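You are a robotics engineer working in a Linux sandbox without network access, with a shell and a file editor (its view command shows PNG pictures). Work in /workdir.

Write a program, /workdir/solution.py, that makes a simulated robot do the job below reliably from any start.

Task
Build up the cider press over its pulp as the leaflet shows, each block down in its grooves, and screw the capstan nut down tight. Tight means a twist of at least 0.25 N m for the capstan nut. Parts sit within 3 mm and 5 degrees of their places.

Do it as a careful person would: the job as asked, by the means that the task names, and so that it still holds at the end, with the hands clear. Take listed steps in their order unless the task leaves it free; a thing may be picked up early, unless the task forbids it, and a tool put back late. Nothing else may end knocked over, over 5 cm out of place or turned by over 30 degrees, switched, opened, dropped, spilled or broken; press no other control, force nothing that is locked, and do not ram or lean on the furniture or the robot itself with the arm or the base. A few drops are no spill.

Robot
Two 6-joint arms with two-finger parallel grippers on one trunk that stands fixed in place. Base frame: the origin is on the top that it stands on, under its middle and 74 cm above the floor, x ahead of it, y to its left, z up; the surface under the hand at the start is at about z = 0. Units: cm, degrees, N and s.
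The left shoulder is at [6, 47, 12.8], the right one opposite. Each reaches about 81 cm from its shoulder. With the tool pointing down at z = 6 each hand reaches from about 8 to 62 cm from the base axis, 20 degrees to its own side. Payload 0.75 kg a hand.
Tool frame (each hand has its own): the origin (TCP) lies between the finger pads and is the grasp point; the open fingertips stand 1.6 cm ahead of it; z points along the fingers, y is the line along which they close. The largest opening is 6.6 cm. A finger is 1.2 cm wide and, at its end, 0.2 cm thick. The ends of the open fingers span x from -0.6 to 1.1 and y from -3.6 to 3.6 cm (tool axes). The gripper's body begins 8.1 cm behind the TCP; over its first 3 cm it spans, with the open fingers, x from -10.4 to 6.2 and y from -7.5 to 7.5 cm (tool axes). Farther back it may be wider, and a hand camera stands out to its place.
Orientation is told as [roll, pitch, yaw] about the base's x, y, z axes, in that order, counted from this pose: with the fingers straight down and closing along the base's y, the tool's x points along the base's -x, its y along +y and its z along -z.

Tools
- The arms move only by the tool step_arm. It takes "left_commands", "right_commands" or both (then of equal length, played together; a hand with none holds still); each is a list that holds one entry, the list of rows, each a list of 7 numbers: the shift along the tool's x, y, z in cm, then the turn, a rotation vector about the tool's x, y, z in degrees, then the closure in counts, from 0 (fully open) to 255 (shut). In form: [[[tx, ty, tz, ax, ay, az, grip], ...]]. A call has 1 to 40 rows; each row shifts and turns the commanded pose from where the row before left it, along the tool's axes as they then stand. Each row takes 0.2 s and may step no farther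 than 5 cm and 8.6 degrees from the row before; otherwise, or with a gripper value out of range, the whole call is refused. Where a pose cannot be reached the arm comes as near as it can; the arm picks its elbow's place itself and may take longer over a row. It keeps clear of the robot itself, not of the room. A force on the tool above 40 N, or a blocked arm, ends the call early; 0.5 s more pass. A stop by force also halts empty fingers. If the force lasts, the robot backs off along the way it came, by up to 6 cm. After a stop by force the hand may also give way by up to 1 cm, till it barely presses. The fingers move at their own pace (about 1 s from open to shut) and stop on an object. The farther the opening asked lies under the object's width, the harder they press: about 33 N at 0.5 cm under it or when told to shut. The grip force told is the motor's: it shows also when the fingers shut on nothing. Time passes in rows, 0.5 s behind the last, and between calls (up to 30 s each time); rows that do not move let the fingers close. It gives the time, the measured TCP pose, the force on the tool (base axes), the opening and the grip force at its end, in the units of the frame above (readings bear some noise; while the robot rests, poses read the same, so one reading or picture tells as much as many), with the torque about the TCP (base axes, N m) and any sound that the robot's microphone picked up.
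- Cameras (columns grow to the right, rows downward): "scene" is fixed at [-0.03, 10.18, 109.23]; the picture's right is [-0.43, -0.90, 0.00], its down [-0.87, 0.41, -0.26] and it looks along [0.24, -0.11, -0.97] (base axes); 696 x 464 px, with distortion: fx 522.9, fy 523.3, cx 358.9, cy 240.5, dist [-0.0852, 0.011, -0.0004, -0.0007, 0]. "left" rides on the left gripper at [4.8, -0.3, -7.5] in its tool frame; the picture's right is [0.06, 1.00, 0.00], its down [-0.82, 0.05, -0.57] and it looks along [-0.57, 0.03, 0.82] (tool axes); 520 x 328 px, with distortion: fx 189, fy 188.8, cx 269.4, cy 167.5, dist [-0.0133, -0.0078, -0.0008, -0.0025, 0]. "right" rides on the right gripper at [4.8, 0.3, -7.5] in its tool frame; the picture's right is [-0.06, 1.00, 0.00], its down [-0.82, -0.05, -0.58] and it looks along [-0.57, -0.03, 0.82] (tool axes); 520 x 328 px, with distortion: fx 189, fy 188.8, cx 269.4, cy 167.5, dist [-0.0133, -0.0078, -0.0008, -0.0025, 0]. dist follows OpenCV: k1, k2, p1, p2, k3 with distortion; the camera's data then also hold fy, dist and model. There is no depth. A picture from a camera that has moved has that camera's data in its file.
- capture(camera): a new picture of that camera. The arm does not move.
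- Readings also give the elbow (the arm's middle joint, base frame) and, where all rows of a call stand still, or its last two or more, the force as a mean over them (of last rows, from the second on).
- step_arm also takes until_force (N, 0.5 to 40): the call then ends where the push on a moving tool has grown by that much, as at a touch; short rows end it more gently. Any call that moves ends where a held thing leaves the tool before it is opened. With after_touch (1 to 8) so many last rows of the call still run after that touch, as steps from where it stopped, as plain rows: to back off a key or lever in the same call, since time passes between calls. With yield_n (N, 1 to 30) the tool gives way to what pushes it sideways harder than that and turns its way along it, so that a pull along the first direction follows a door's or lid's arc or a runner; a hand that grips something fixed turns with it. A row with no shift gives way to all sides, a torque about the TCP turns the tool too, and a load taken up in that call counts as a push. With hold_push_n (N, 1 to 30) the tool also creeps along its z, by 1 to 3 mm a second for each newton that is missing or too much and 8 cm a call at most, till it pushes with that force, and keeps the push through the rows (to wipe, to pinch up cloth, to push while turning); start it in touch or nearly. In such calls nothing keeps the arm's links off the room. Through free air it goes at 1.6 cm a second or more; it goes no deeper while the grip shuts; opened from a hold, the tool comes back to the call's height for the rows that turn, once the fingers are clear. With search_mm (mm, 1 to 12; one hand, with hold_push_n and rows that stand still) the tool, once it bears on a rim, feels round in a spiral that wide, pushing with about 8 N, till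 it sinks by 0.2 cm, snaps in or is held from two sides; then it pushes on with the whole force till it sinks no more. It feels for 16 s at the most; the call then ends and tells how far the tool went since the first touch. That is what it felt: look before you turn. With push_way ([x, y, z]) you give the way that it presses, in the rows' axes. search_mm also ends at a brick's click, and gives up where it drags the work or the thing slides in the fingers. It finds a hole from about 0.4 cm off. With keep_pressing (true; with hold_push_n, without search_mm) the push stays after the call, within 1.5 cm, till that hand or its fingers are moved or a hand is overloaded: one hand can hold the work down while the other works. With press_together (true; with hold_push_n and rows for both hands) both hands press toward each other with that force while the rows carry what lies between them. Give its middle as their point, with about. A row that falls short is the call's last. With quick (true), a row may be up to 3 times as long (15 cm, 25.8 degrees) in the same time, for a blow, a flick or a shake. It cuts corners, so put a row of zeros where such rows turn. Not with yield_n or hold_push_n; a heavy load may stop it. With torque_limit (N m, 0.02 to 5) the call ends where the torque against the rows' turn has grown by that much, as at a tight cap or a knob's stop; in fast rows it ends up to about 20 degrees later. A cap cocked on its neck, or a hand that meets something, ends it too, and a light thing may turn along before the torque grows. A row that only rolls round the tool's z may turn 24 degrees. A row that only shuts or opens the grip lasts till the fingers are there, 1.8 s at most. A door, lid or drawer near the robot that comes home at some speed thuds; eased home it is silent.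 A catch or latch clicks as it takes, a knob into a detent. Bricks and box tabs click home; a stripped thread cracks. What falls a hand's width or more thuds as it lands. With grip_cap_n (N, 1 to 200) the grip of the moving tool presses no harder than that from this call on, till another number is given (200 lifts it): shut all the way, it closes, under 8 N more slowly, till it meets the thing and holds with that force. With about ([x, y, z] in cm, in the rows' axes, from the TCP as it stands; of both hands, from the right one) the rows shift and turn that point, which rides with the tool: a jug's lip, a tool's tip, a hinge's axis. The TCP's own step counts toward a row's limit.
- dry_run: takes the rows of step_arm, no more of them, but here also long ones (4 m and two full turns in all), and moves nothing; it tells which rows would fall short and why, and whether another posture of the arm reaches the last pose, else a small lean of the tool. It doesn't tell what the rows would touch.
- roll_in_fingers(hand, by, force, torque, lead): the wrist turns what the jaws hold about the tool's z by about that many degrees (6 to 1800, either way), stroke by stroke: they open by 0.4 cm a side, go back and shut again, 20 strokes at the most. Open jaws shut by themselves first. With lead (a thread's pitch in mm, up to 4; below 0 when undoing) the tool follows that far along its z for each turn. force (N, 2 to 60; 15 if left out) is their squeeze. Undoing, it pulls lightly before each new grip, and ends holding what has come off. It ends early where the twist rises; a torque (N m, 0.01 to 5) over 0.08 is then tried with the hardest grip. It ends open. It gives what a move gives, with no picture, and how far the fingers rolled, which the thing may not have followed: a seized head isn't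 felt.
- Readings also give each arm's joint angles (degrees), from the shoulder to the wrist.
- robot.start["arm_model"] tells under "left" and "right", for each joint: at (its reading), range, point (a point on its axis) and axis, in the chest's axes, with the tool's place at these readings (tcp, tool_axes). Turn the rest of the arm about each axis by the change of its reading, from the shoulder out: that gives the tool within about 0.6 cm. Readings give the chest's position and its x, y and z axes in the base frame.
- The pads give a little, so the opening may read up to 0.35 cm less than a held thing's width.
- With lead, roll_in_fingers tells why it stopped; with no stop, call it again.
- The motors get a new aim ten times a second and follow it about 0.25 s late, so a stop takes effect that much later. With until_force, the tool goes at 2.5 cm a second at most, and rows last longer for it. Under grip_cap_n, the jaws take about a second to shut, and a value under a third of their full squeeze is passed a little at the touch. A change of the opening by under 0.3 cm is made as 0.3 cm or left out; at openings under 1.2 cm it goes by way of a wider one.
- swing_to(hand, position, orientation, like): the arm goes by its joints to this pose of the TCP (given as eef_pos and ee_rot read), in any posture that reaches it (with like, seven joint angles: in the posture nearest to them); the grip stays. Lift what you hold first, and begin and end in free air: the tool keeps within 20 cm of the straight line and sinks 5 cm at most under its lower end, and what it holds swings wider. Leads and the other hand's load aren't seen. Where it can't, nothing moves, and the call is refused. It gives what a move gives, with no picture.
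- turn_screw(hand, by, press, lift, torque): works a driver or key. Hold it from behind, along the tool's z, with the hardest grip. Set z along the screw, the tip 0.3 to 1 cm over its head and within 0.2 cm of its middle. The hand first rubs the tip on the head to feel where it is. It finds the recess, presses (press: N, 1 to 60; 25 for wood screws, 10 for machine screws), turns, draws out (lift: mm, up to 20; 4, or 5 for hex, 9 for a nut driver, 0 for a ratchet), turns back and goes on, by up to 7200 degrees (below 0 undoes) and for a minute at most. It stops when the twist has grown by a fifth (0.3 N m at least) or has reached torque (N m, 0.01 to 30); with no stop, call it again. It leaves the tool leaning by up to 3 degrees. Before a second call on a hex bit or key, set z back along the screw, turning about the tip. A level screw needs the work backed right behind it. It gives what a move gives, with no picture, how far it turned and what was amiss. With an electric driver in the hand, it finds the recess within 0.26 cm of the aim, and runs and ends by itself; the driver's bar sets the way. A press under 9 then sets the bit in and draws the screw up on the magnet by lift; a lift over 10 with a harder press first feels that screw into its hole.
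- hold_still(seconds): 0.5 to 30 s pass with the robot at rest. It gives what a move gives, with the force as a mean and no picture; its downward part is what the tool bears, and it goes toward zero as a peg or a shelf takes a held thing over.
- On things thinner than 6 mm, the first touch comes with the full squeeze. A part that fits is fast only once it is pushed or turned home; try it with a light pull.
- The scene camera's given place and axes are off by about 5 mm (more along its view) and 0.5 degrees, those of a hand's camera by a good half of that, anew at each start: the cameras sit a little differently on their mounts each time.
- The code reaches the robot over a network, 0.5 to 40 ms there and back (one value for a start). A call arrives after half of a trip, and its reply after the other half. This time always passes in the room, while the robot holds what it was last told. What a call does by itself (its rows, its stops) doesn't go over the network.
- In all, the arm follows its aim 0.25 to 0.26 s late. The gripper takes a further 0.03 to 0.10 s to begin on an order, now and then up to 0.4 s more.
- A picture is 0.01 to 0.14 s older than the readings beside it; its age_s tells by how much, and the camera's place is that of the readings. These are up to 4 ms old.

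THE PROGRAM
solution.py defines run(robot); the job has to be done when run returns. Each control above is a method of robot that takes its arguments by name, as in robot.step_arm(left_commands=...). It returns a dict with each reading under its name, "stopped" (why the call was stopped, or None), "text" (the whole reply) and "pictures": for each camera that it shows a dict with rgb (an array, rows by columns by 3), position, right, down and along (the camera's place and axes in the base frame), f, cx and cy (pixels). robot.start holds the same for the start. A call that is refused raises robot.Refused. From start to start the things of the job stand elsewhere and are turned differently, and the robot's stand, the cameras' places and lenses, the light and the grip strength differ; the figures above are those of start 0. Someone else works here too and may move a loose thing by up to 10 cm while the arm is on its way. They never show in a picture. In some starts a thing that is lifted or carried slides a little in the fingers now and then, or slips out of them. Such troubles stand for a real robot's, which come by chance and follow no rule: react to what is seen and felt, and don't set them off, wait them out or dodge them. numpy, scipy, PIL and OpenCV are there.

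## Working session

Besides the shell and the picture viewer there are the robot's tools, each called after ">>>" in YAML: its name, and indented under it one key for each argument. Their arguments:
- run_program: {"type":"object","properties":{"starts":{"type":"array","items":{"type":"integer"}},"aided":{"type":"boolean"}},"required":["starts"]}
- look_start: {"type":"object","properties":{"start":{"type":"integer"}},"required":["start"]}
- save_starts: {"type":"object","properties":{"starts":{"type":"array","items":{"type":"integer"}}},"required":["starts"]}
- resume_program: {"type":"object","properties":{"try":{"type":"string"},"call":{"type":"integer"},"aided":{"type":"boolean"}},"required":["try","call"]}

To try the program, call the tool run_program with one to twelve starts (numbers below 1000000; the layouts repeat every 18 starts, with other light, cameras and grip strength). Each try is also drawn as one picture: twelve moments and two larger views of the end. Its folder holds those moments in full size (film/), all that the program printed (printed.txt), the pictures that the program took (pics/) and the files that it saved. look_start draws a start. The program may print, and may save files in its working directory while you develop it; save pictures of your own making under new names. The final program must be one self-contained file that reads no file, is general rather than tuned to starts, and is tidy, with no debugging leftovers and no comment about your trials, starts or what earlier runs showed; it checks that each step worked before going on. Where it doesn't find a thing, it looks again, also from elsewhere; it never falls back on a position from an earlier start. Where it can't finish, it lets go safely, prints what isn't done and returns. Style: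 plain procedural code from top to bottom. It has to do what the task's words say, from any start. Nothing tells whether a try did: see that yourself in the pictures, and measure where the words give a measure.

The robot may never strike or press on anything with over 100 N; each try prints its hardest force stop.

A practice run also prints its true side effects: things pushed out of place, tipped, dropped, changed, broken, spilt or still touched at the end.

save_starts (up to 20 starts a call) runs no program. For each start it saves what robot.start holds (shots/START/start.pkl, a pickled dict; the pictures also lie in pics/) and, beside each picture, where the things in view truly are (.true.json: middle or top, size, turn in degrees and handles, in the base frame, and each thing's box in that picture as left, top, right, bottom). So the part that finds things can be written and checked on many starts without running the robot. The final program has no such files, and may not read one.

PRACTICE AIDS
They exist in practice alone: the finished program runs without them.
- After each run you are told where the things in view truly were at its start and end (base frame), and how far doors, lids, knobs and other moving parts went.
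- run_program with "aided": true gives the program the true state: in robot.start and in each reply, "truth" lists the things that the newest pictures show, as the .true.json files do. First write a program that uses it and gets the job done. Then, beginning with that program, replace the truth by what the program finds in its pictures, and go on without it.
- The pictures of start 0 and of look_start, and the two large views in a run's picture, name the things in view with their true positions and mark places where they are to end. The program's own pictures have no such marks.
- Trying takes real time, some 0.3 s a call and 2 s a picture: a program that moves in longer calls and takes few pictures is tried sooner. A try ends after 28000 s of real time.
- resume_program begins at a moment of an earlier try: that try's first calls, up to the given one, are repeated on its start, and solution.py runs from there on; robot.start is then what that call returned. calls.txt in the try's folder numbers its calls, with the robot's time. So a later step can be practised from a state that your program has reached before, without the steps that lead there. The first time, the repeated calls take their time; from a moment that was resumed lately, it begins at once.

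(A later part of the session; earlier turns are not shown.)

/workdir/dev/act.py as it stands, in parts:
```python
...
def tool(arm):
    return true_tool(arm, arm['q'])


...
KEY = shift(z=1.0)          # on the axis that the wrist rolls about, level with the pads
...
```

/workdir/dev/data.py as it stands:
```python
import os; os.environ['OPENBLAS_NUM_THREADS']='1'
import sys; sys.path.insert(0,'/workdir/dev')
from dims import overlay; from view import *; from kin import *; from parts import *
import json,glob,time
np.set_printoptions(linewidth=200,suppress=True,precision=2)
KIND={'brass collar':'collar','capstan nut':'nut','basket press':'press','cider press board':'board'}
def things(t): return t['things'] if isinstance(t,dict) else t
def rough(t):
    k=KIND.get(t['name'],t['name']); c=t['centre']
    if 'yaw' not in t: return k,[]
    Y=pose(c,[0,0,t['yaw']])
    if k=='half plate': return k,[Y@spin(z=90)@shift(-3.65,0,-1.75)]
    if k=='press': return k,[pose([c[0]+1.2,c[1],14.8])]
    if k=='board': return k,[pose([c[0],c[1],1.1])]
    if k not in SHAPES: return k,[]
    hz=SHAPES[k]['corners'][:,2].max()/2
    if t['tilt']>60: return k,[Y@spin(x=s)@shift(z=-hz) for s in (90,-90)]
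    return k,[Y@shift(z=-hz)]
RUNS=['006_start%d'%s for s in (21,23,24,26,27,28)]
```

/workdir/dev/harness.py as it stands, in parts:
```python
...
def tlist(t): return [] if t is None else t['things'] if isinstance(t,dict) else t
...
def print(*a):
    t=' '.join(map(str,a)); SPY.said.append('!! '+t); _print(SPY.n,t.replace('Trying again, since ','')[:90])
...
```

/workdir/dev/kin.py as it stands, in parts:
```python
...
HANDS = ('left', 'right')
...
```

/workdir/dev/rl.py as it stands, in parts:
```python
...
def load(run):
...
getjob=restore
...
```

```bash
cd /workdir/dev; cat rl.py harness.py build.py mkstate.py sub.py x6.py; sed -n 305,315p act.py; ls ../runs | tail -15
```

```text
from data import *
from job import *
import act,job as jobmod,os
src=open('/workdir/dev/harness.py').read(); exec(src[:src.index('def bare')])
def rough_pose(t):
    k,W=rough(t); return k,(W[0] if W else None)
def load(run):
    d=sorted(glob.glob(f'/workdir/runs/{run}'.replace(':','_start')))[-1]; L=[]
    with open(d+'/log.pkl','rb') as f:
        try:
            while True: L.append(pickle.load(f))
        except Exception: pass
    files=sorted([p for p in glob.glob(d+'/pics/*.png') if not os.path.basename(p).startswith('000')],key=lambda p:int(os.path.basename(p).split('_')[0]))
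    caps=[e for e in L if e['call']=='capture']
    for e,p in zip(caps[::-1],files[::-1]) if len(files)>len(caps) else zip(caps,files): e['file']=p
    L[0]['dir']=d
    return L
def reply_of(e):
    r=dict(e['reply']); c=e['args']['camera']; assert e['file'].endswith(c+'.png')
    r['pictures']={c:dict(r['pictures'][c],rgb=cv2.imread(e['file'])[:,:,::-1].copy())}; return r
getjob=restore
def getview(e,job):
    cam=e['args']['camera']; v=make_view(reply_of(e)['pictures'][cam]); arm=None; v['camera']=cam
    if cam!='scene':
        arm=job['arms'][HANDS.index(cam)]; arm['mount']=inv(arm['read'])@v['read']@arm.get('skew',np.eye(4)); v['pose']=tool(arm)@arm['mount']
    else: v['pose']=job.get('overhead',v['read'])
    return v,arm
def draw(job,v,s=2,box_=None,gamma=0.8,press=True):
    h,w=v['rgb'].shape[:2]; b=box_ or (0,0,w,h); im=None
    im=overlay(v,SHAPES['press'],inv(v['pose'])@(job['press']['pose'] if press else shift(z=900)),screens_in(job,v,job['press']),s=s,box_=b,gamma=gamma,col=(0,255,255))
    for t in job['things']: im=overlay(v,SHAPES[t['kind']],inv(v['pose'])@t['pose'],screens_in(job,v,t),s=s,box_=b,im=im,col=(0,255,0))
    return im
def after(L,n):
    """the job as it stood after the pictures up to n were worked in"""
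    return getjob(next(e for e in L[n+1:] if e['call']!='capture')['job'])
def show(L,ns,s=1.5,box_=None,cols=2,marks=True,gamma=.8):
    ims=[]
    for n in ns:
        j=after(L,n); v,_=getview(L[n],j); h,w=v['rgb'].shape[:2]
        im=draw(j,v,s,box_,gamma) if marks else crop(v['rgb'].astype(np.uint8),*(box_ or (0,0,w,h)),s,gamma)
        cv2.putText(im,str(n),(4,18),0,0.6,(255,255,0),2); ims.append(im)
    montage(ims,cols)
def calls(L,a=0,b=9999):
    for e in L[1:]:
        if a<=e['n']<=b:
            r=e['reply']; x=''
            for t in e['said']: print('   ',t)
            if e['call']=='step_arm':
                h=[k for k in e['args'] if 'commands' in k][0].split('_')[0]
                x=f"{h[0]}{len(e['args'][h+'_commands'][0])} p{r[h+'_eef_pos']} F{np.round(r[h+'_contact_force']).astype(int)} op{r[h+'_opening']} {r['stopped'] or ''}"
            elif e['call']=='capture': x=e['args']['camera']
            print(e['n'],r.get('t',''),'/'.join([f for f in e['stack'] if f not in('next_step','bring','play','drive','call','<listcomp>')][:3]),x)
def story(L):
    """one line for each step"""
    out,last='',None
    for e in L[1:]:
        st=[f for f in e['stack'] if f not in('next_step','bring','<listcomp>')]; top=st[0] if st else ''
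        for t in e['said']: out+=('\n'+t+'\n' if len(t)>20 else ' '+t)
        if top!=last:
            if top=='approach' : out+='\n'
            j=e['job']; extra=''
            if top in('insert','set_down'): extra=''.join('(%s %s)'%(a['name'][0].upper(),j['things'][a['load']]['kind']) for a in j['arms'] if a['load'] is not None)
            if top not in('let_go','check_place'): out+=' %s%s@%d'%(top[:8],extra,e['n'])
            last=top
    print(out.replace('\n\n','\n'))
class Replay:
    def __init__(s,entries): s.e=list(entries)
    def capture(s,camera):
        e=s.e.pop(0); assert e['args']['camera']==camera; return reply_of(e)
if __name__=='__main__':
    for r in sys.argv[1:]:
        for d in sorted(glob.glob(f'/workdir/runs/{r}*')): print('==',os.path.basename(d)); story(load(os.path.basename(d)))
def truth(L,n,kind):
    return [(t['centre'],t.get('yaw'),t.get('tilt')) for t in tlist(L[n]['reply'].get('truth')) if rough(t)[0]==kind]
def track(L,a,b,kind):
    for e in L[a:b+1]:
        if e['call']=='capture' and L[e['n']+1]['call']!='capture':
            j=after(L,e['n']); print(e['n'],e['stack'][-4:-1],'true',truth(L,e['n'],kind) or truth(L,e['n']-1,kind),'est',[(middle(t).round(1).tolist(),round(heading(t['pose'][:3,0])),round(angle(t['pose'][:3,2],UP)),round(float(t['score']),2)) for t in j['things'] if t['kind']==kind and not t['placed']])
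import pickle, time, traceback
CPU_CAP=800
def tlist(t): return [] if t is None else t['things'] if isinstance(t,dict) else t
def snapshot(job):
    s={k:v for k,v in job.items() if k not in('robot','arms','fixtures','notes')}
    s['fixtures']=[T for _,T in job['fixtures']]
    s['arms']=[{k:(v if k!='load' else (None if v is None else ([t is v for t in job['things']]+[True]).index(True))) for k,v in a.items()} for a in job['arms']]
    return s
def restore(s,robot=None):
    job=dict({'odds':np.ones(len(SPOTS)),'looks':0},**s); job.update(robot=robot,notes=[]); job['things']=[dict(t) for t in s['things']]; job['arms']=[dict(a) for a in s['arms']]
    F=s['fixtures']+[STILL]*(len(s['fixtures'])%3==0)
    job['fixtures']=list(zip([SHAPES['board'],PRESS_HULL,LEAFLET,MAST,ARM_BASE,ARM_BASE,TRUNK][-len(F):],F))
    for a in job['arms']: a['load']=None if a['load'] is None else job['things'][a['load']]
    return job
def bare(r):
    r=dict(r); r['pictures']={c:{k:v for k,v in p.items() if k!='rgb'} for c,p in (r.get('pictures') or {}).items()}; r['text']=r.get('text','')[-300:] if r.get('stopped') else ''; return r
class Spy:
    def __init__(s,robot):
        s.r=robot; s.start=robot.start; s.Refused=robot.Refused; s.n=0; s.job=None; s.t=0; s.f=open('log.pkl','wb'); s.said=[]
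        pickle.dump(dict(n=0,call='start',args={},stack=[],reply=bare(robot.start),job=None,said=[],cpu=0),s.f)
    def __getattr__(s,name):
        def call(**k):
            r=getattr(s.r,name)(**k); s.n+=1; s.t=r.get('t',s.t)
            st=[f.name for f in traceback.extract_stack()[:-1]]; st=st[len(st)-st[::-1].index('run'):] if 'run' in st else st
            if s.job: s.said+=s.job['notes']; s.job['notes'].clear()
            pickle.dump(dict(n=s.n,call=name,args=k,stack=st,reply=bare(r),job=snapshot(s.job) if s.job else None,said=s.said,cpu=time.process_time()),s.f); s.said=[]; s.f.flush()
            if time.process_time()>CPU_CAP and name=='capture': raise RuntimeError('cpu cap')
            return r
        return call
_run,_new_job,_print=run,new_job,print
def new_job(robot):
    if 'STATE' in globals():
        import base64,zlib
        robot.job=restore(pickle.loads(zlib.decompress(base64.b64decode(STATE))),robot); take_readings(robot.job,robot.start)
    else: robot.job=_new_job(robot)
    return robot.job
def print(*a):
    t=' '.join(map(str,a)); SPY.said.append('!! '+t); _print(SPY.n,t.replace('Trying again, since ','')[:90])
def run(robot):
    global SPY
    SPY=Spy(robot)
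    try: _run(SPY)
    except Exception: SPY.said.append(traceback.format_exc()); _print(SPY.n,traceback.format_exc()[-300:])
    SPY.hold_still(seconds=0.5); _print('calls',SPY.n,'cpu',round(time.process_time()))
import sys,re
out=[]
for f in sys.argv[1:]:
    s=open(f'/workdir/dev/{f}.py').read()
    s=re.sub(r'^from (geo|kin|parts|see|plan|act|job) import \*\n','',s,flags=re.M)
    out.append(s.strip('\n')+'\n')
open('/workdir/solution.py','w').write('\n\n'.join(out))
# usage: mkstate.py run n  -> state.py holds the job as it was just before call n+1
from rl import *
import base64,zlib
L=load(sys.argv[1]); n=int(sys.argv[2]); s=L[n+1]['job']
open('state.py','w').write('STATE=%r\n'%base64.b64encode(zlib.compress(pickle.dumps(s))))
def sub(f,*pairs):
    s=open(f).read()
    for a,b in pairs:
        assert s.count(a)==1,(f,a,s.count(a)); s=s.replace(a,b)
    open(f,'w').write(s)
def between(f,a,b):
    s=open(f).read(); i=s.index(a); return s[i:s.index(b,i)] if b else s[i:]
_seat,_set_grip=seat,set_grip
def seat(job,kind,side): return place_of(job,kind,side)
def set_grip(job,arm,opening):
    p=other(job,arm)
    if opening==0 and p['load']:
        th=p['load']; d=th['pose'][:3,0]*np.sign((tool(p)-tool(arm))[:3,3]@th['pose'][:3,0]); step=tool(arm)[:3,:3].T@d*0.5
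        r=job['robot'].dry_run(**{arm['name']+'_commands':[[[*map(float,step),0,0,0,arm['grip']]]*14]})
        pts,_=gripper_skin(arm['opening']); sh=gripper_shape(p['opening'])
        print('rooms',[round(depth_in(sh,apply(inv(tool(p))@shift(*d*0.5*k)@tool(arm),pts)).min(),1) for k in range(0,15,2)])
        SPY.said.append(r['text'][:600])
    _set_grip(job,arm,opening)
def insert(job,arm,goal):
    goal=choose_goal(job,arm,list(ways_on(job,arm['load']))[1:])[1]
    make_way(job,arm,[P@inv(arm['hold']) for P in goal]); set_down(job,arm,goal)
def check_place(job,arm,thing): look(job,arm)
def _run(robot):
    job=new_job(robot); find_press(job)
    for arm in job['arms']: take_post(job,arm)
    th=min(loose(job,'long block')+loose(job,'dark block'),key=lambda t:t['pose'][2,2]); th['visited']=5
    for k in range(3):
        try:
            if k: free_hands(job)
            bring(job,th['kind']); break
        except Trouble as t: print(t); job['troubles']+=1
    leave(job)
                else:
                    continue
                if found[1] > SHOWS and found[2] > (150 if searching and k == 0 else 20):
                    sightings.append((i, len(views) + k, found[0], trusted(found[0], found[3])))
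                    shares[i, k] = found[1]
                sure += [found[1] > 0.48 and found[2] > 250] * (k == 0)
        if holder:
            sightings.append((arms.index(holder), len(poses) - 1, inv(holder['mount']) @ holder['hold'], search[0]))
        best = reconcile(poses, slacks, sightings)
        for thing, T in zip(things[1:], best[len(views) + 1:]):
            thing['pose'] = T
022_start3
022_start5
022_start9
023_start56
023_start57
023_start59
023_start62
023_start63
023_start64
023_start65
023_start66
023_start68
023_start69
023_start70
023_start71
```

```bash
cd /workdir/dev; export OPENBLAS_NUM_THREADS=1; python3 rl.py 023 2>&1 | cut -c1-220 | head -150
```

```text
== 023_start56
 find_pre@1 take_pos@4
 approach@8 take@10 glide@14 regard_l@15 insert(L half plate)@16 0.05/0.02 -> 0.04/-0.03
 approach@36 take@38 glide@42 regard_l@43 insert(L half plate)@44
!! Trying again, since the half plate slipped out of the left hand.
 free_han@47
 approach@48 take@54 glide@58 regard_l@59 insert(L half plate)@60 0.08/0.11 -> 0.18/-0.02
 approach@80 take@82 glide@86 regard_l@87 insert(R long block)@88 0.08/0.04 -> 0.15/0.02
 approach@108 take@110 glide@114 regard_l@115 insert(R long block)@116 0.11/-0.01 0.05/-0.00 -> 0.12/-0.02
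 approach@140 take@142 glide@147 regard_l@148 insert(R dark block)@149 0.10/0.15 0.06/0.11 -> 0.08/0.09
 approach@180 take@182 glide@187 regard_l@188 insert(R dark block)@189 0.08/0.12 -> 0.11/0.01
 approach@206 take@208 glide@212 regard_l@213 insert(L thrust bar)@214 0.05/0.26 0.06/0.23 -> 0.02/0.10
 approach@244 take@246 glide@250 regard_l@251 insert(R collar)@252 0.08/-0.17 -> 0.10/0.09
 approach@278 take@281 glide@285 regard_l@286 insert(R nut)@287 0.06/-0.17 -> 0.07/1.22 screw_do@314 1.20/0.07 1.03/0.04 0.88/0.10 0.75/0.04 0.60/0.07 0.46/0.08 0.33/0.04 0.18/-0.02 0.10/0.27 0.07/0.75 leave@448
!! The press is built up and the nut is tight (0.75 N m).
 @450
== 023_start57
 find_pre@1 take_pos@4
 approach@8 take@10 glide@14 regard_l@15 insert(L half plate)@16 0.11/0.03 -> 0.09/0.04
 approach@33 take@35 glide@39 regard_l@40 insert(L half plate)@41
!! Trying again, since the half plate slipped out of the left hand.
 free_han@44
 approach@45 take@49 glide@53 regard_l@54 set_down(L half plate)@55
 approach@64 take@66
!! Trying again, since the half plate is not where it was.
 approach@68 take@77 glide@81 regard_l@82 insert(L half plate)@83 0.13/-0.02 -> 0.14/-0.03
 approach@104 take@108 glide@113 regard_l@114 insert(R long block)@115 0.03/0.11 -> 0.06/0.03
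 approach@139 take@145 glide@151 regard_l@152 pass_ove@153 insert(R long block)@165 0.12/0.08 0.05/0.01 -> 0.06/0.01
 approach@188 take@190 glide@194 regard_l@195 insert(R dark block)@196 0.08/0.09 -> 0.12/0.09
 approach@215 take@217 glide@222 regard_l@223 insert(R dark block)@224 0.08/0.03 -> 0.16/-0.01
 approach@241 take@243 glide@247 regard_l@248 insert(L thrust bar)@249 0.08/-0.36 0.05/0.18 -> 0.02/0.15
 approach@272 take@274 glide@279 regard_l@280 insert(R collar)@281 0.16/0.41 0.17/0.41 0.15/-0.09 -> 0.20/0.07
 approach@311 take@313 glide@320 regard_l@321 insert(R nut)@322 0.10/-0.08 -> 0.12/1.22 screw_do@341 1.21/0.04 1.06/0.06 0.90/0.06 0.74/-0.00 0.61/0.02 0.47/-0.00 0.31/0.04 0.18/0.62 leave@428
!! The press is built up and the nut is tight (0.62 N m).
 @430
== 023_start59
 find_pre@1 take_pos@4
 approach@8 take@10 glide@14 regard_l@15 insert(L half plate)@16 0.03/-0.01 -> 0.01/-0.01
 approach@37 take@39 glide@43 regard_l@44 insert(L half plate)@45 0.10/0.11 -> 0.10/-0.00
 approach@62 take@64 glide@69 regard_l@70 insert(R long block)@71 0.07/0.04 -> 0.14/0.05
 approach@91 take@93 glide@97 regard_l@98 set_down(R long block)@99
 approach@108 take@110 glide@114 regard_l@115 insert(R long block)@116 0.12/-0.01 0.07/-0.03 -> 0.07/-0.01
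 approach@145 take@147
!! Trying again, since the right arm was stopped: row 3 (row 3: the arm would meet the robot's body; short by 0.8 cm and 0.0 degrees).
 approach@150 take@152 glide@156 regard_l@157 pass_ove@158 insert(L dark block)@170 0.11/0.09 0.05/0.10 -> 0.16/0.14
 approach@192 take@194 glide@199 regard_l@200 insert(R dark block)@201 0.08/0.22 -> 0.09/0.01
 approach@218 take@222 glide@226 regard_l@227 insert(L thrust bar)@228 0.09/0.30 0.05/0.00 0.10/0.17 -> 0.05/0.17
 approach@256 take@258 glide@262 regard_l@263 insert(R collar)@264 0.11/0.26 -> 0.08/0.07
 approach@283 take@285 glide@289 regard_l@290 insert(R nut)@291 0.03/0.18 -> 0.10/1.21 screw_do@307 1.20/0.07 1.05/0.02 0.93/0.08 0.78/0.04 0.65/0.07 0.49/0.05 0.35/0.06 0.19/0.11 0.06/0.69 leave@401
!! The press is built up and the nut is tight (0.69 N m).
 @403
== 023_start62
 find_pre@1 take_pos@4
 approach@8 take@10 glide@14 regard_l@15 insert(L half plate)@16 0.02/0.08 -> 0.05/-0.04
 approach@43 take@45 glide@50 regard_l@51 insert(L half plate)@52 0.10/0.37 0.01/0.33 0.01/0.40 0.08/0.27 -> 0.08/-0.01
 approach@93 take@95 glide@99 regard_l@100 insert(R long block)@101 0.02/0.06 -> 0.05/0.01
 approach@121 take@123 glide@128
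!! Trying again, since the long block slipped out of the right hand.
 free_han@129
 approach@130 take@134 glide@138 regard_l@139 insert(R long block)@140 0.04/0.40 0.03/0.31 0.10/0.36 0.02/0.31 0.10/0.05 -> 0.12/-0.01
 approach@191 take@193 glide@197 regard_l@198 insert(R dark block)@199
!! Trying again, since the dark block slipped out of the right hand.
 free_han@200
 approach@201 take@203 glide@209 regard_l@210 insert(R dark block)@211 0.01/0.16 -> 0.09/0.12
 approach@239
!! Trying again, since the dark block does not lie as it seemed.
!! Trying again, since the dark block does not lie as it seemed.
!! Trying again, since the dark block does not lie as it seemed.
Traceback (most recent call last):
  File "solution.py", line 1873, in run
    try: _run(SPY)
         ~~~~^^^^^
  File "solution.py", line 1818, in run
    next_step(job)
    ~~~~~~~~~^^^^^
  File "solution.py", line 1791, in next_step
    bring(job, kind)
    ~~~~~^^^^^^^^^^^
  File "solution.py", line 1731, in bring
    arm, thing, grasp = approach(job, kind)
                        ~~~~~~~~^^^^^^^^^^^
  File "solution.py", line 1680, in approach
    seek(job, kind)
    ~~~~^^^^^^^^^^^
  File "solution.py", line 1621, in seek
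    look_over(job, spot)
    ~~~~~~~~~^^^^^^^^^^^
  File "solution.py", line 1607, in look_over
    look_about(job, arm, spot[:2], (17, 17))
    ~~~~~~~~~~^^^^^^^^^^^^^^^^^^^^^^^^^^^^^^
  File "solution.py", line 1578, in look_about
    view, things = look(job, arm), [job['board'], job['press']]
                   ~~~~^^^^^^^^^^
  File "solution.py", line 1119, in look
    view = make_view(job['robot'].capture(camera=arm['name'])['pictures'][arm['name']])
                     ~~~~~~~~~~~~~~~~~~~~^^^^^^^^^^^^^^^^^^^^
  File "solution.py", line 1858, in call
    if time.process_time()>CPU_CAP and name=='capture': raise RuntimeError('cpu cap')
                                                        ^^^^^^^^^^^^^^^^^^^^^^^^^^^^^
RuntimeError: cpu cap
 @486
== 023_start63
 find_pre@1 take_pos@4
!! Trying again, since the press does not show.
 approach@8 take@10 glide@14 regard_l@15 insert(L half plate)@16 0.04/0.04 -> 0.07/0.01
 approach@33 take@35 glide@39 regard_l@40 insert(L half plate)@41 0.06/0.28 -> 0.08/-0.01
 approach@58 take@66 glide@70 regard_l@71 insert(R long block)@72 0.12/0.10 0.12/0.08 0.07/0.13 -> 0.14/0.10
 approach@96 take@102 glide@106 regard_l@107 pass_ove@108 insert(R long block)@120 0.01/0.10 -> 0.09/0.00
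 approach@152 take@155 glide@167 regard_l@168
!! Trying again, since the right arm finds no free way.
 free_han@169
 approach@179 take@181 glide@185 regard_l@186 pass_ove@187 insert(L dark block)@204 0.03/0.05 -> 0.09/0.01
 approach@224 take@226 glide@230 regard_l@231 insert(R dark block)@232 0.10/0.67 0.09/0.17 -> 0.12/0.03
 approach@259 take@261 glide@267 regard_l@268 insert(L thrust bar)@269 0.18/0.47 0.10/0.11 0.15/0.27 -> 0.12/0.18
 approach@302 take@304 glide@308 regard_l@309 insert(R collar)@310 0.06/-0.10 -> 0.18/0.06
 approach@329 take@332 glide@336 regard_l@337 insert(R nut)@338 0.12/0.23 -> 0.22/1.18 screw_do@356 1.21/0.04 1.09/-0.01 0.91/0.04 0.74/0.05 0.60/0.10 0.50/0.07 0.38/0.03 0.25/0.69 leave@437
!! The press is built up and the nut is tight (0.69 N m).
 @439
== 023_start64
 find_pre@1 take_pos@4
 approach@8 take@10 glide@15 regard_l@16 insert(L half plate)@17 0.05/0.05 -> 0.04/-0.01
 approach@33 take@36 glide@42 regard_l@43 insert(L half plate)@44 0.06/0.23 -> 0.10/-0.03
 approach@62 take@64 glide@68 regard_l@69 insert(R long block)@70 0.12/0.10 0.10/0.07 -> 0.14/0.05
 approach@94 take@96 glide@100 regard_l@101 insert(R long block)@102 0.05/0.12 -> 0.07/0.12
 approach@121 take@123 glide@128 regard_l@129 insert(R dark block)@130 0.09/0.01 -> 0.13/0.03
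 approach@150 take@152 glide@156 regard_l@157 insert(R dark block)@158 0.12/0.10 0.03/0.09 -> 0.06/0.12
 approach@186 take@188 glide@192 regard_l@193 set_down(L thrust bar)@194
 approach@202 take@208 glide@220 regard_l@221 set_down(L thrust bar)@222
 approach@230 take@232 glide@236 regard_l@237 insert(L thrust bar)@238 0.04/0.14 0.08/0.16 -> 0.04/0.18
 approach@266 take@268 glide@272 regard_l@273 insert(R collar)@274 0.09/-0.16 -> 0.05/0.09
 approach@294 take@296 glide@300 regard_l@301 insert(R nut)@302 0.11/-0.12 -> 0.10/1.24 screw_do@321 1.20/0.08 1.05/0.07 0.93/0.07 0.76/-0.00 0.62/0.01 0.50/0.01 0.18/0.06 0.18/0.06 0.08/0.70 leave@415
!! The press is built up and the nut is tight (0.70 N m).
 @417
== 023_start65
 find_pre@1 take_pos@4
 approach@8 take@10 glide@14 regard_l@15 insert(L half plate)@16 0.04/-0.02 -> 0.04/-0.02
 approach@36 take@49
!! Trying again, since the half plate is not where it was.
 approach@51 take@55 glide@59 regard_l@60 insert(L half plate)@61 0.09/0.11 -> 0.10/-0.02
 approach@78 take@80 glide@84 regard_l@85 insert(R long block)@86 0.01/0.03 -> 0.09/0.01
 approach@103 take@116 glide@121 regard_l@122 insert(R long block)@123 0.11/0.10 0.08/-0.03 -> 0.10/-0.02
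 approach@159 take@161 glide@165 regard_l@166 insert(R dark block)@167 0.01/0.05
!! Trying again, since the dark block lies 0.2 cm beside and 0.0 cm over its place.
 -> 0.18/0.04
 approach@186 take@190 glide@196 regard_l@197 insert(L dark block)@198 0.16/0.10 0.08/0.09 -> 0.14/0.13
 approach@224 take@226 glide@230 regard_l@231 insert(R dark block)@232 0.13/0.08 0.06/0.03 -> 0.05/0.00
 approach@255 take@257 glide@261 regard_l@262 insert(L thrust bar)@263 0.08/0.31 0.12/0.37 0.06/0.37 0.10/0.11 0.05/0.10 -> 0.07/0.13
 approach@306 take@308 glide@312 regard_l@313 insert(R collar)@314 0.09/-0.21 -> 0.13/0.05
 approach@335 take@337 glide@341 regard_l@342 insert(R nut)@343 0.18/0.24 -> 0.16/1.12 screw_do@376 1.20/0.05 1.03/0.04 0.89/0.07 0.75/-0.02 0.61/-0.04 0.49/0.06 0.31/-0.02 0.14/0.73 leave@459
!! The press is built up and the nut is tight (0.73 N m).
```

```bash
cd /workdir/dev; export OPENBLAS_NUM_THREADS=1; python3 rl.py 023:66 023:68 023:69 023:70 023:71 2>&1 | cut -c1-260 | head -120; cat > q1.py <<'E'
from rl import *
for s in (56,66,70,57):
    L=load(f'023:{s}'); last=None
    print('==',s)
    for e in L[1:]:
        for t in tlist(e['reply'].get('truth')):
            if 'press' in t.get('name','') or 'basket' in t.get('name',''):
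                key=(tuple(t['centre']),t.get('yaw'))
                if key!=last: print(e['n'],e['stack'][-3:],t['name'],key); last=key
E
python3 q1.py | head -60
```

```text
== 56
1 ['travel', 'drive', 'play'] basket press ((32.8, 0.5, 11.9), -90.0)
1 ['travel', 'drive', 'play'] cider press board ((34.0, 0.5, 1.3), -90.0)
4 ['travel', 'drive', 'play'] basket press ((32.8, 0.5, 11.9), -90.0)
4 ['travel', 'drive', 'play'] cider press board ((34.0, 0.5, 1.3), -90.0)
4 ['travel', 'drive', 'play'] cider press leaflet ((63.0, 10.9, 13.3), -92.0)
5 ['take_post', 'survey', 'look'] basket press ((32.8, 0.5, 11.9), -90.0)
5 ['take_post', 'survey', 'look'] cider press board ((34.0, 0.5, 1.3), -90.0)
5 ['take_post', 'survey', 'look'] cider press leaflet ((63.0, 10.9, 13.3), -92.0)
6 ['travel', 'drive', 'play'] basket press ((32.8, 0.5, 11.9), -90.0)
6 ['travel', 'drive', 'play'] cider press board ((34.0, 0.5, 1.3), -90.0)
6 ['travel', 'drive', 'play'] cider press leaflet ((63.0, 10.9, 13.3), -92.0)
7 ['take_post', 'survey', 'look'] basket press ((32.8, 0.5, 11.9), -90.0)
7 ['take_post', 'survey', 'look'] cider press board ((34.0, 0.5, 1.3), -90.0)
7 ['take_post', 'survey', 'look'] cider press leaflet ((63.0, 10.9, 13.3), -92.0)
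8 ['travel', 'drive', 'play'] basket press ((32.8, 0.5, 11.9), -90.0)
8 ['travel', 'drive', 'play'] cider press board ((34.0, 0.5, 1.3), -90.0)
8 ['travel', 'drive', 'play'] cider press leaflet ((63.0, 10.9, 13.3), -92.0)
9 ['approach', 'look_about', 'look'] basket press ((32.8, 0.5, 11.9), -90.0)
9 ['approach', 'look_about', 'look'] cider press board ((34.0, 0.5, 1.3), -90.0)
9 ['approach', 'look_about', 'look'] cider press leaflet ((63.0, 10.9, 13.3), -92.0)
10 ['glide', 'drive', 'play'] basket press ((32.8, 0.5, 11.9), -90.0)
10 ['glide', 'drive', 'play'] cider press board ((34.0, 0.5, 1.3), -90.0)
10 ['glide', 'drive', 'play'] cider press leaflet ((63.0, 10.9, 13.3), -92.0)
11 ['bring', 'take', 'look'] basket press ((32.8, 0.5, 11.9), -90.0)
11 ['bring', 'take', 'look'] cider press board ((34.0, 0.5, 1.3), -90.0)
11 ['bring', 'take', 'look'] cider press leaflet ((63.0, 10.9, 13.3), -92.0)
12 ['glide', 'drive', 'play'] basket press ((32.8, 0.5, 11.9), -90.0)
12 ['glide', 'drive', 'play'] cider press board ((34.0, 0.5, 1.3), -90.0)
12 ['glide', 'drive', 'play'] cider press leaflet ((63.0, 10.9, 13.3), -92.0)
13 ['take', 'set_grip', 'play'] basket press ((32.8, 0.5, 11.9), -90.0)
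13 ['take', 'set_grip', 'play'] cider press board ((34.0, 0.5, 1.3), -90.0)
13 ['take', 'set_grip', 'play'] cider press leaflet ((63.0, 10.9, 13.3), -92.0)
14 ['glide', 'drive', 'play'] basket press ((32.8, 0.5, 11.9), -90.0)
14 ['glide', 'drive', 'play'] cider press board ((34.0, 0.5, 1.3), -90.0)
14 ['glide', 'drive', 'play'] cider press leaflet ((63.0, 10.9, 13.3), -92.0)
15 ['bring', 'regard_load', 'look'] basket press ((32.8, 0.5, 11.9), -90.0)
15 ['bring', 'regard_load', 'look'] cider press board ((34.0, 0.5, 1.3), -90.0)
15 ['bring', 'regard_load', 'look'] cider press leaflet ((63.0, 10.9, 13.3), -92.0)
16 ['travel', 'drive', 'play'] basket press ((32.8, 0.5, 11.9), -90.0)
16 ['travel', 'drive', 'play'] cider press board ((34.0, 0.5, 1.3), -90.0)
16 ['travel', 'drive', 'play'] cider press leaflet ((63.0, 10.9, 13.3), -92.0)
17 ['insert', 'survey', 'look'] basket press ((32.8, 0.5, 11.9), -90.0)
17 ['insert', 'survey', 'look'] cider press board ((34.0, 0.5, 1.3), -90.0)
17 ['insert', 'survey', 'look'] cider press leaflet ((63.0, 10.9, 13.3), -92.0)
18 ['insert', 'survey', 'look'] basket press ((32.8, 0.5, 11.9), -90.0)
18 ['insert', 'survey', 'look'] cider press board ((34.0, 0.5, 1.3), -90.0)
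18 ['insert', 'survey', 'look'] cider press leaflet ((63.0, 10.9, 13.3), -92.0)
19 ['glide', 'drive', 'play'] basket press ((32.8, 0.5, 11.9), -90.0)
19 ['glide', 'drive', 'play'] cider press board ((34.0, 0.5, 1.3), -90.0)
19 ['glide', 'drive', 'play'] cider press leaflet ((63.0, 10.9, 13.3), -92.0)
20 ['line_up', 'drive', 'play'] basket press ((32.8, 0.5, 11.9), -90.0)
20 ['line_up', 'drive', 'play'] cider press board ((34.0, 0.5, 1.3), -90.0)
20 ['line_up', 'drive', 'play'] cider press leaflet ((63.0, 10.9, 13.3), -92.0)
21 ['line_up', 'drive', 'play'] basket press ((32.8, 0.5, 11.9), -90.0)
21 ['line_up', 'drive', 'play'] cider press board ((34.0, 0.5, 1.3), -90.0)
21 ['line_up', 'drive', 'play'] cider press leaflet ((63.0, 10.9, 13.3), -92.0)
22 ['line_up', 'drive', 'play'] basket press ((32.8, 0.5, 11.9), -90.0)
22 ['line_up', 'drive', 'play'] cider press board ((34.0, 0.5, 1.3), -90.0)
22 ['line_up', 'drive', 'play'] cider press leaflet ((63.0, 10.9, 13.3), -92.0)Traceback (most recent call last):
  File "/workdir/dev/q1.py", line 9, in <module>
    if key!=last: print(e['n'],e['stack'][-3:],t['name'],key); last=key
                  ~~~~~^^^^^^^^^^^^^^^^^^^^^^^^^^^^^^^^^^^^^^
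BrokenPipeError: [Errno 32] Broken pipe
```

```bash
cd /workdir/dev; export OPENBLAS_NUM_THREADS=1; sed -i "s#glob.glob(f'/workdir/runs/{r}\*')#glob.glob(f'/workdir/runs/{r}*'.replace(':','_start'))#" rl.py; cat > q1.py <<'E'
from rl import *
for s in sys.argv[1:]:
    L=load(s); last=None
    print('==',s)
    for e in L[1:]:
        for t in tlist(e['reply'].get('truth')):
            if t.get('name','')=='basket press':
                key=(tuple(t['centre']),t.get('yaw'))
                if key!=last: print(e['n'],[f for f in e['stack'] if f not in ('next_step','bring','play','drive')],key); last=key
E
python3 q1.py 023:56 023:66 023:70 023:57 023:59 023:63 023:64 023:65 023:68 023:69 | head -60; python3 rl.py 023:71 | cut -c1-250 | head -30
```

```text
== 023:56
1 ['find_press', 'park', 'travel'] ((32.8, 0.5, 11.9), -90.0)
411 ['screw_down', 'roll'] ((33.1, 0.8, 11.9), -93.0)
414 ['screw_down', 'roll'] ((33.1, 0.7, 11.9), -93.0)
418 ['screw_down', 'roll'] ((33.2, 0.7, 12.0), -93.0)
419 ['screw_down', 'roll'] ((33.2, 0.6, 12.0), -93.0)
420 ['screw_down', 'roll'] ((33.2, 0.7, 11.9), -93.0)
422 ['screw_down', 'roll'] ((33.2, 0.8, 11.9), -93.0)
424 ['screw_down', 'roll'] ((33.2, 0.7, 11.9), -93.0)
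426 ['screw_down', 'roll'] ((33.2, 0.7, 12.0), -93.0)
427 ['screw_down', 'roll'] ((33.3, 0.8, 11.9), -94.0)
428 ['screw_down', 'roll'] ((33.3, 0.7, 12.0), -94.0)
431 ['screw_down', 'roll'] ((33.3, 0.6, 12.0), -94.0)
432 ['screw_down', 'roll'] ((33.4, 0.8, 11.9), -94.0)
== 023:66
1 ['find_press', 'park', 'travel'] ((32.8, 0.5, 11.9), -90.0)
514 ['screw_down', 'roll'] ((32.9, 0.4, 11.9), -90.0)
515 ['screw_down', 'roll'] ((32.9, 0.4, 12.0), -90.0)
516 ['screw_down', 'roll'] ((32.9, 0.3, 12.0), -90.0)
517 ['screw_down', 'roll'] ((32.9, 0.3, 12.1), -90.0)
518 ['screw_down', 'roll'] ((33.0, 0.3, 12.1), -90.0)
519 ['screw_down', 'roll'] ((33.0, 0.2, 12.1), -90.0)
520 ['screw_down', 'roll'] ((33.1, 0.2, 12.2), -90.0)
521 ['screw_down', 'roll'] ((33.2, 0.3, 12.2), -90.0)
522 ['screw_down', 'roll'] ((33.2, 0.2, 12.3), -90.0)
523 ['screw_down', 'roll'] ((33.3, 0.2, 12.3), -90.0)
524 ['screw_down', 'roll'] ((33.3, 0.1, 12.3), -91.0)
525 ['screw_down', 'roll'] ((33.4, 0.0, 12.4), -91.0)
527 ['screw_down', 'roll'] ((33.4, 0.2, 12.3), -91.0)
528 ['screw_down', 'heave'] ((33.0, 0.5, 11.9), -91.0)
== 023:70
1 ['find_press', 'park', 'travel'] ((27.8, 0.5, 11.9), -90.0)
363 ['screw_down', 'roll'] ((27.8, 0.4, 11.9), -90.0)
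366 ['screw_down', 'roll'] ((27.8, 0.4, 12.0), -90.0)
367 ['screw_down', 'roll'] ((27.9, 0.3, 12.0), -90.0)
368 ['screw_down', 'roll'] ((27.9, 0.2, 12.0), -90.0)
369 ['screw_down', 'roll'] ((27.9, 0.2, 12.1), -91.0)
370 ['screw_down', 'roll'] ((27.9, 0.2, 12.0), -91.0)
371 ['screw_down', 'heave'] ((27.9, 0.5, 11.9), -91.0)
== 023:57
1 ['find_press', 'park', 'travel'] ((32.8, 0.5, 11.9), -90.0)
== 023:59
1 ['find_press', 'park', 'travel'] ((32.8, 0.5, 11.9), -90.0)
== 023:63
1 ['find_press', 'park', 'travel'] ((32.8, 0.5, 11.9), -90.0)
== 023:64
1 ['find_press', 'park', 'travel'] ((32.8, -4.5, 11.9), -90.0)
== 023:65
1 ['find_press', 'park', 'travel'] ((32.8, 0.5, 11.9), -90.0)
== 023:68
1 ['find_press', 'park', 'travel'] ((32.8, 0.5, 11.9), -90.0)
== 023:69
1 ['find_press', 'park', 'travel'] ((32.8, 0.5, 11.9), -90.0)
== 023_start71
 find_pre@1 take_pos@4
 approach@8 take@10 glide@14 regard_l@15 insert(L half plate)@16 0.15/0.11 0.10/0.12 -> 0.16/-0.01
 approach@44 take@46 glide@50 regard_l@51 insert(L half plate)@52 0.07/0.20 -> 0.12/-0.02
 approach@74 take@76 glide@80 regard_l@81 insert(R long block)@82 0.03/0.07 -> 0.07/0.01
 approach@102 take@104 glide@108 regard_l@109 insert(R long block)@110 0.05/-0.01 -> 0.07/-0.01
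 approach@129 take@131 glide@135 regard_l@136 insert(R dark block)@137 0.11/0.14 0.04/0.17 -> 0.02/0.13
 approach@157 take@159
!! Trying again, since the right hand is held back.
 approach@166 take@168 glide@173 regard_l@174 insert(R dark block)@175 0.03/0.16 -> 0.10/-0.02
 approach@200 take@202 glide@206 regard_l@207 insert(L thrust bar)@208 0.11/0.28 0.15/0.15 -> 0.12/0.14
 approach@235 take@237 glide@241 regard_l@242 insert(R collar)@243 0.22/0.25
!! Trying again, since the collar lies 0.1 cm beside and 1.7 cm over its place.
 -> 0.14/1.68
 approach@264 take@268
!! Trying again, since the fingers shut to 0.0 cm on the collar.
 free_han@272
 approach@274 take@276 glide@280 regard_l@281 insert(L collar)@282
!! Trying again, since the collar slipped out of the left hand.
 free_han@300
 approach@302
!! Trying again, since no collar is to be seen.
!! Trying again, since no collar is to be seen.
!! Trying again, since no collar is to be seen.
!! Trying again, since no collar is to be seen.
!! Trying again, since no collar is to be seen.
!! Trying again, since no collar is to be seen.
 leave@532
!! Not done: a collar is not in its place, a nut is not in its place, the nut is not tight.
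 @534
```

```bash
cd /workdir/dev; export OPENBLAS_NUM_THREADS=1; cat > q2.py <<'E'
from rl import *
def nutcalls(L,a,b):
    for e in L[a:b+1]:
        r=e['reply']
        if e['call']!='step_arm': continue
        h=[k for k in e['args'] if 'commands' in k][0].split('_')[0]
        j=getjob(L[e['n']+1]['job']); arm=j['arms'][HANDS.index(h)]
        T={t['name']:t for t in tlist(r.get('truth'))}
        nut=[t for n,t in T.items() if 'nut' in n]; pr=T.get('basket press')
        rows=np.array(e['args'][h+'_commands'][0])
        print(e['n'],[f for f in e['stack'] if f not in ('next_step','bring','play','drive','screw_down')][:2],h[0],'roll %.0f'%rows[:,5].sum(),'q5 %.0f'%arm['q'][5],'tw %.2f'%arm['twist'],'F',np.round(r[h+'_contact_force']).astype(int),'nut',nut and (nut[0]['centre'],nut[0].get('yaw')),'press',pr and (pr['centre'],pr.get('yaw'),pr.get('tilt')),'key',(tool(arm)@KEY)[:3,3].round(1),(r['stopped'] or '')[:30])
if __name__=='__main__':
    nutcalls(load(sys.argv[1]),int(sys.argv[2]),int(sys.argv[3]))
E
python3 q2.py 023:56 398 447 | cut -c1-200; python3 q2.py 023:70 356 372 | cut -c1-200
```

```text
398 ['set_key', 'heave'] l roll -0 q5 -103 tw 0.01 F [ 13 -23  13] nut ([34.0, 0.5, 22.1], -91.0) press ([32.8, 0.5, 11.9], -90.0, 0) key [33.6  1.3 26.4] 
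399 ['set_key'] l roll 0 q5 -103 tw -0.02 F [ 13 -21  11] nut ([34.0, 0.5, 22.1], -91.0) press ([32.8, 0.5, 11.9], -90.0, 0) key [33.5  1.5 26.1] 
402 ['set_key', 'heave'] l roll -0 q5 -103 tw -0.01 F [-3  5  0] nut ([34.0, 0.5, 22.1], -91.0) press ([32.8, 0.5, 11.9], -90.0, 0) key [34.   1.  23.2] 
403 ['set_key', 'heave'] l roll -0 q5 -103 tw -0.03 F [ 1 -2  6] nut ([34.0, 0.5, 22.1], -91.0) press ([32.8, 0.5, 11.9], -90.0, 0) key [34.   0.9 23.1] 
404 ['set_key', 'heave'] l roll -0 q5 -103 tw 0.03 F [ 1 -2 -6] nut ([34.0, 0.5, 22.1], -91.0) press ([32.8, 0.5, 11.9], -90.0, 0) key [33.7  1.3 26. ] 
405 ['set_key'] l roll 1 q5 -103 tw 0.03 F [ 13 -21   8] nut ([34.0, 0.5, 22.1], -91.0) press ([32.8, 0.5, 11.9], -90.0, 0) key [33.5  1.4 26.2] 
408 ['set_key', 'heave'] l roll -0 q5 -103 tw -0.06 F [-7 14 -7] nut ([34.0, 0.5, 22.1], -91.0) press ([32.8, 0.5, 11.9], -90.0, 0) key [34.   0.8 23.3] 
409 ['set_key', 'heave'] l roll -0 q5 -103 tw -0.01 F [-4  7 -2] nut ([34.0, 0.5, 22.1], -89.0) press ([32.8, 0.5, 11.9], -90.0, 0) key [34.1  0.7 23. ] 
410 ['set_key', 'relax'] l roll 0 q5 -103 tw 0.03 F [-9 14 -9] nut ([34.0, 0.5, 22.1], -88.0) press ([32.8, 0.5, 11.9], -90.0, 0) key [34.1  0.8 23.7] 
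411 ['roll'] l roll 263 q5 -27 tw -0.01 F [ 10 -16  14] nut ([34.3, 0.7, 22.1], -141.0) press ([33.1, 0.8, 11.9], -93.0, 0) key [33.4  0.8 23.4] stopped in row 11 (left hand):
412 ['roll'] l roll 3 q5 -25 tw 0.18 F [-10  14  -2] nut ([34.3, 0.7, 22.1], -141.0) press ([33.1, 0.8, 11.9], -93.0, 0) key [33.3  0.9 23.4] 
413 ['roll'] l roll 3 q5 -23 tw 0.27 F [-2  2  0] nut ([34.3, 0.7, 22.1], -142.0) press ([33.1, 0.8, 11.9], -93.0, 0) key [33.3  0.9 23.3] 
414 ['roll'] l roll 3 q5 -19 tw 0.19 F [-8 16 -2] nut ([34.3, 0.7, 22.1], -143.0) press ([33.1, 0.7, 11.9], -93.0, 0) key [33.3  1.  23.3] 
415 ['roll'] l roll 3 q5 -17 tw 0.25 F [-4  6  1] nut ([34.3, 0.7, 22.1], -143.0) press ([33.1, 0.7, 11.9], -93.0, 0) key [33.2  1.  23.3] 
416 ['roll'] l roll 3 q5 -14 tw 0.32 F [-8 13  0] nut ([34.3, 0.6, 22.1], -145.0) press ([33.1, 0.7, 11.9], -93.0, 0) key [33.2  1.  23.3] 
417 ['roll'] l roll 3 q5 -11 tw 0.32 F [-4  9  0] nut ([34.4, 0.6, 22.1], -147.0) press ([33.1, 0.7, 11.9], -93.0, 0) key [33.2  1.  23.3] 
418 ['roll'] l roll 3 q5 -8 tw 0.31 F [-5  9  0] nut ([34.4, 0.5, 22.1], -149.0) press ([33.2, 0.7, 12.0], -93.0, 1) key [33.2  1.  23.3] 
419 ['roll'] l roll 3 q5 -5 tw 0.32 F [ 4 -9 13] nut ([34.4, 0.4, 22.2], -151.0) press ([33.2, 0.6, 12.0], -93.0, 1) key [33.2  1.  23.3] 
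420 ['roll'] l roll 3 q5 -2 tw 0.04 F [  6 -10  11] nut ([34.4, 0.6, 22.1], -152.0) press ([33.2, 0.7, 11.9], -93.0, 0) key [33.2  1.3 23.2] stopped in row 1 (left hand): 
421 ['roll'] l roll 3 q5 -1 tw 0.44 F [ 1 -3  5] nut ([34.4, 0.6, 22.1], -153.0) press ([33.2, 0.7, 11.9], -93.0, 0) key [33.2  1.4 23.2] 
422 ['roll'] l roll 3 q5 2 tw 0.42 F [-11  21 -11] nut ([34.4, 0.7, 22.1], -155.0) press ([33.2, 0.8, 11.9], -93.0, 0) key [33.2  1.5 23.2] 
423 ['roll'] l roll 3 q5 5 tw 0.44 F [0 0 4] nut ([34.4, 0.7, 22.1], -157.0) press ([33.2, 0.8, 11.9], -93.0, 0) key [33.2  1.5 23.2] 
424 ['roll'] l roll 3 q5 7 tw 0.48 F [-3  3  4] nut ([34.4, 0.6, 22.1], -159.0) press ([33.2, 0.7, 11.9], -93.0, 0) key [33.2  1.5 23.2] 
425 ['roll'] l roll 3 q5 10 tw 0.49 F [-3  4  3] nut ([34.4, 0.6, 22.1], -161.0) press ([33.2, 0.7, 11.9], -93.0, 0) key [33.2  1.5 23.2] 
426 ['roll'] l roll 3 q5 13 tw 0.58 F [-2  2  4] nut ([34.4, 0.5, 22.1], -163.0) press ([33.2, 0.7, 12.0], -93.0, 1) key [33.3  1.5 23.2] 
427 ['roll'] l roll 3 q5 18 tw 0.21 F [-9 20 -8] nut ([34.5, 0.6, 22.1], -165.0) press ([33.3, 0.8, 11.9], -94.0, 0) key [33.9  1.9 23.2] 
428 ['roll'] l roll 3 q5 21 tw 0.26 F [  9 -10  11] nut ([34.5, 0.6, 22.1], -165.0) press ([33.3, 0.7, 12.0], -94.0, 1) key [34.2  2.  23.1] 
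429 ['roll'] l roll 3 q5 23 tw 0.28 F [ 8 -9 10] nut ([34.5, 0.4, 22.2], -165.0) press ([33.3, 0.7, 12.0], -94.0, 1) key [34.3  2.  23.1] 
430 ['roll'] l roll 3 q5 26 tw 0.26 F [-10  22 -10] nut ([34.5, 0.4, 22.2], -165.0) press ([33.3, 0.7, 12.0], -94.0, 1) key [34.3  2.2 23.2] 
431 ['roll'] l roll 3 q5 30 tw 0.27 F [-3 11 -3] nut ([34.5, 0.3, 22.2], -165.0) press ([33.3, 0.6, 12.0], -94.0, 1) key [34.3  2.2 23.2] 
432 ['roll'] l roll -8 q5 23 tw 0.18 F [-12  26 -11] nut ([34.6, 0.7, 22.1], -165.0) press ([33.4, 0.8, 11.9], -94.0, 0) key [34.3  2.2 23.3] 
433 ['heave'] l roll -2 q5 23 tw 0.03 F [ 1 -3 -5] nut ([34.6, 0.7, 22.1], -165.0) press ([33.4, 0.8, 11.9], -94.0, 0) key [33.7  2.6 26.1] 
434 ['set_key'] l roll -172 q5 -150 tw -0.01 F [ 0  1 -3] nut ([34.6, 0.7, 22.1], -165.0) press ([33.4, 0.8, 11.9], -94.0, 0) key [33.6  1.4 25.8] 
437 ['set_key', 'line_up'] l roll 33 q5 -117 tw 0.02 F [-10  17 -12] nut ([34.6, 0.7, 22.1], -165.0) press ([33.4, 0.8, 11.9], -94.0, 0) key [33.5  1.4 26.1] 
438 ['set_key', 'heave'] l roll -0 q5 -117 tw -0.01 F [ 1 -2  6] nut ([34.6, 0.7, 22.1], -165.0) press ([33.4, 0.8, 11.9], -94.0, 0) key [33.7  0.9 23.3] 
439 ['set_key', 'heave'] l roll -0 q5 -117 tw -0.05 F [ 2 -3  6] nut ([34.6, 0.7, 22.1], -165.0) press ([33.4, 0.8, 11.9], -94.0, 0) key [33.8  0.8 22.9] 
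440 ['set_key', 'relax'] l roll 0 q5 -117 tw -0.03 F [ 4 -7  3] nut ([34.6, 0.7, 22.1], -165.0) press ([33.4, 0.8, 11.9], -94.0, 0) key [33.8  0.7 22.9] 
441 ['roll'] l roll 277 q5 -103 tw 0.01 F [0 0 0] nut ([34.6, 0.7, 22.1], -172.0) press ([33.4, 0.8, 11.9], -94.0, 0) key [33.8  0.7 22.9] stopped in row 4 (left hand): 
442 ['roll'] l roll 3 q5 -100 tw 0.07 F [-4  7 -4] nut ([34.6, 0.7, 22.1], -172.0) press ([33.4, 0.8, 11.9], -94.0, 0) key [33.9  0.7 22.9] 
443 ['roll'] l roll 3 q5 -97 tw 0.02 F [-6  9 -6] nut ([34.6, 0.7, 22.1], -172.0) press ([33.4, 0.8, 11.9], -94.0, 0) key [33.8  0.7 22.8] 
444 ['roll'] l roll 3 q5 -97 tw 0.42 F [-10  15 -12] nut ([34.6, 0.7, 22.1], -172.0) press ([33.4, 0.8, 11.9], -94.0, 0) key [33.8  0.7 22.8] 
445 ['roll'] l roll 3 q5 -96 tw 0.75 F [-4  3 -4] nut ([34.6, 0.7, 22.1], -173.0) press ([33.4, 0.8, 11.9], -94.0, 0) key [33.8  0.7 22.8] 
446 ['roll'] l roll -11 q5 -102 tw -0.05 F [-8 12 -9] nut ([34.6, 0.7, 22.1], -173.0) press ([33.4, 0.8, 11.9], -94.0, 0) key [33.8  0.8 22.8] 
447 ['heave'] l roll -0 q5 -102 tw -0.03 F [  7 -14   4] nut ([34.6, 0.7, 22.1], -173.0) press ([33.4, 0.8, 11.9], -94.0, 0) key [33.2  1.4 25.9] 
356 ['roll'] l roll 3 q5 133 tw 0.21 F [ -8  16 -10] nut ([29.0, 0.5, 22.1], 127.0) press ([27.8, 0.5, 11.9], -90.0, 0) key [28.3  1.  23.3] 
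357 ['roll'] l roll 3 q5 136 tw 0.27 F [ 4 -9  8] nut ([29.0, 0.5, 22.1], 125.0) press ([27.8, 0.5, 11.9], -90.0, 0) key [28.4  1.  23.2] 
358 ['roll'] l roll 3 q5 139 tw 0.35 F [-4  6 -2] nut ([29.0, 0.5, 22.1], 122.0) press ([27.8, 0.5, 11.9], -90.0, 0) key [28.3  1.  23.2] 
359 ['roll'] l roll 3 q5 142 tw 0.35 F [-6 14 -8] nut ([29.0, 0.5, 22.1], 119.0) press ([27.8, 0.5, 11.9], -90.0, 0) key [28.3  1.  23.2] 
360 ['roll'] l roll 3 q5 145 tw 0.42 F [-13  26 -14] nut ([29.0, 0.5, 22.1], 116.0) press ([27.8, 0.5, 11.9], -90.0, 0) key [28.3  1.1 23.2] 
361 ['roll'] l roll 3 q5 147 tw 0.48 F [-1 -1  6] nut ([29.0, 0.4, 22.1], 113.0) press ([27.8, 0.5, 11.9], -90.0, 0) key [28.3  1.1 23.3] 
362 ['roll'] l roll 3 q5 150 tw 0.47 F [ 1 -6 11] nut ([29.0, 0.4, 22.1], 111.0) press ([27.8, 0.5, 11.9], -90.0, 0) key [28.3  1.2 23.2] 
363 ['roll'] l roll 3 q5 152 tw 0.52 F [  5 -13  12] nut ([29.0, 0.4, 22.1], 109.0) press ([27.8, 0.4, 11.9], -90.0, 0) key [28.3  1.2 23.3] 
364 ['roll'] l roll 3 q5 156 tw 0.38 F [-11  21  -9] nut ([29.0, 0.4, 22.1], 106.0) press ([27.8, 0.4, 11.9], -90.0, 0) key [28.3  1.3 23.2] 
365 ['roll'] l roll 3 q5 159 tw 0.50 F [-5  9  0] nut ([29.1, 0.3, 22.1], 106.0) press ([27.8, 0.4, 11.9], -90.0, 0) key [28.3  1.3 23.3] 
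366 ['roll'] l roll 3 q5 161 tw 0.53 F [ 0 -2  8] nut ([29.1, 0.3, 22.1], 106.0) press ([27.8, 0.4, 12.0], -90.0, 1) key [28.2  1.3 23.3] 
367 ['roll'] l roll 3 q5 165 tw 0.51 F [-11  18  -5] nut ([29.1, 0.1, 22.2], 105.0) press ([27.9, 0.3, 12.0], -90.0, 1) key [28.2  1.2 23.3] 
368 ['roll'] l roll 3 q5 168 tw 0.50 F [-8 15 -5] nut ([29.1, 0.0, 22.2], 105.0) press ([27.9, 0.2, 12.0], -90.0, 1) key [28.2  1.2 23.3] 
369 ['roll'] l roll 3 q5 171 tw 0.51 F [-9 18  0] nut ([29.1, -0.1, 22.2], 104.0) press ([27.9, 0.2, 12.1], -91.0, 2) key [28.2  1.2 23.4] 
370 ['roll'] l roll -9 q5 164 tw 0.13 F [-2  3  4] nut ([29.1, 0.0, 22.2], 104.0) press ([27.9, 0.2, 12.0], -91.0, 1) key [28.2  1.1 23.4] 
371 ['heave'] l roll -1 q5 164 tw 0.02 F [-6 11 -8] nut ([29.1, 0.5, 22.1], 104.0) press ([27.9, 0.5, 11.9], -91.0, 0) key [27.9  1.8 25.7] stopped in row 6 (left hand): 
372 ['travel'] l roll -264 q5 -100 tw -0.00 F [-10  18 -11] nut ([29.1, 0.5, 22.1], 104.0) press ([27.9, 0.5, 11.9], -91.0, 0) key [28.8  1.8 26.2] 
```

```bash
cd /workdir; tail -40 runs/023_start56/printed.txt | cut -c1-300; ls runs/023_start56
```

```text
46 the half plate slipped out of the left hand.
449 The press is built up and the nut is tight (0.75 N m).
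calls 450 cpu 311
calls.txt
film
film.png
log.pkl
pics
printed.txt
solution.py
```

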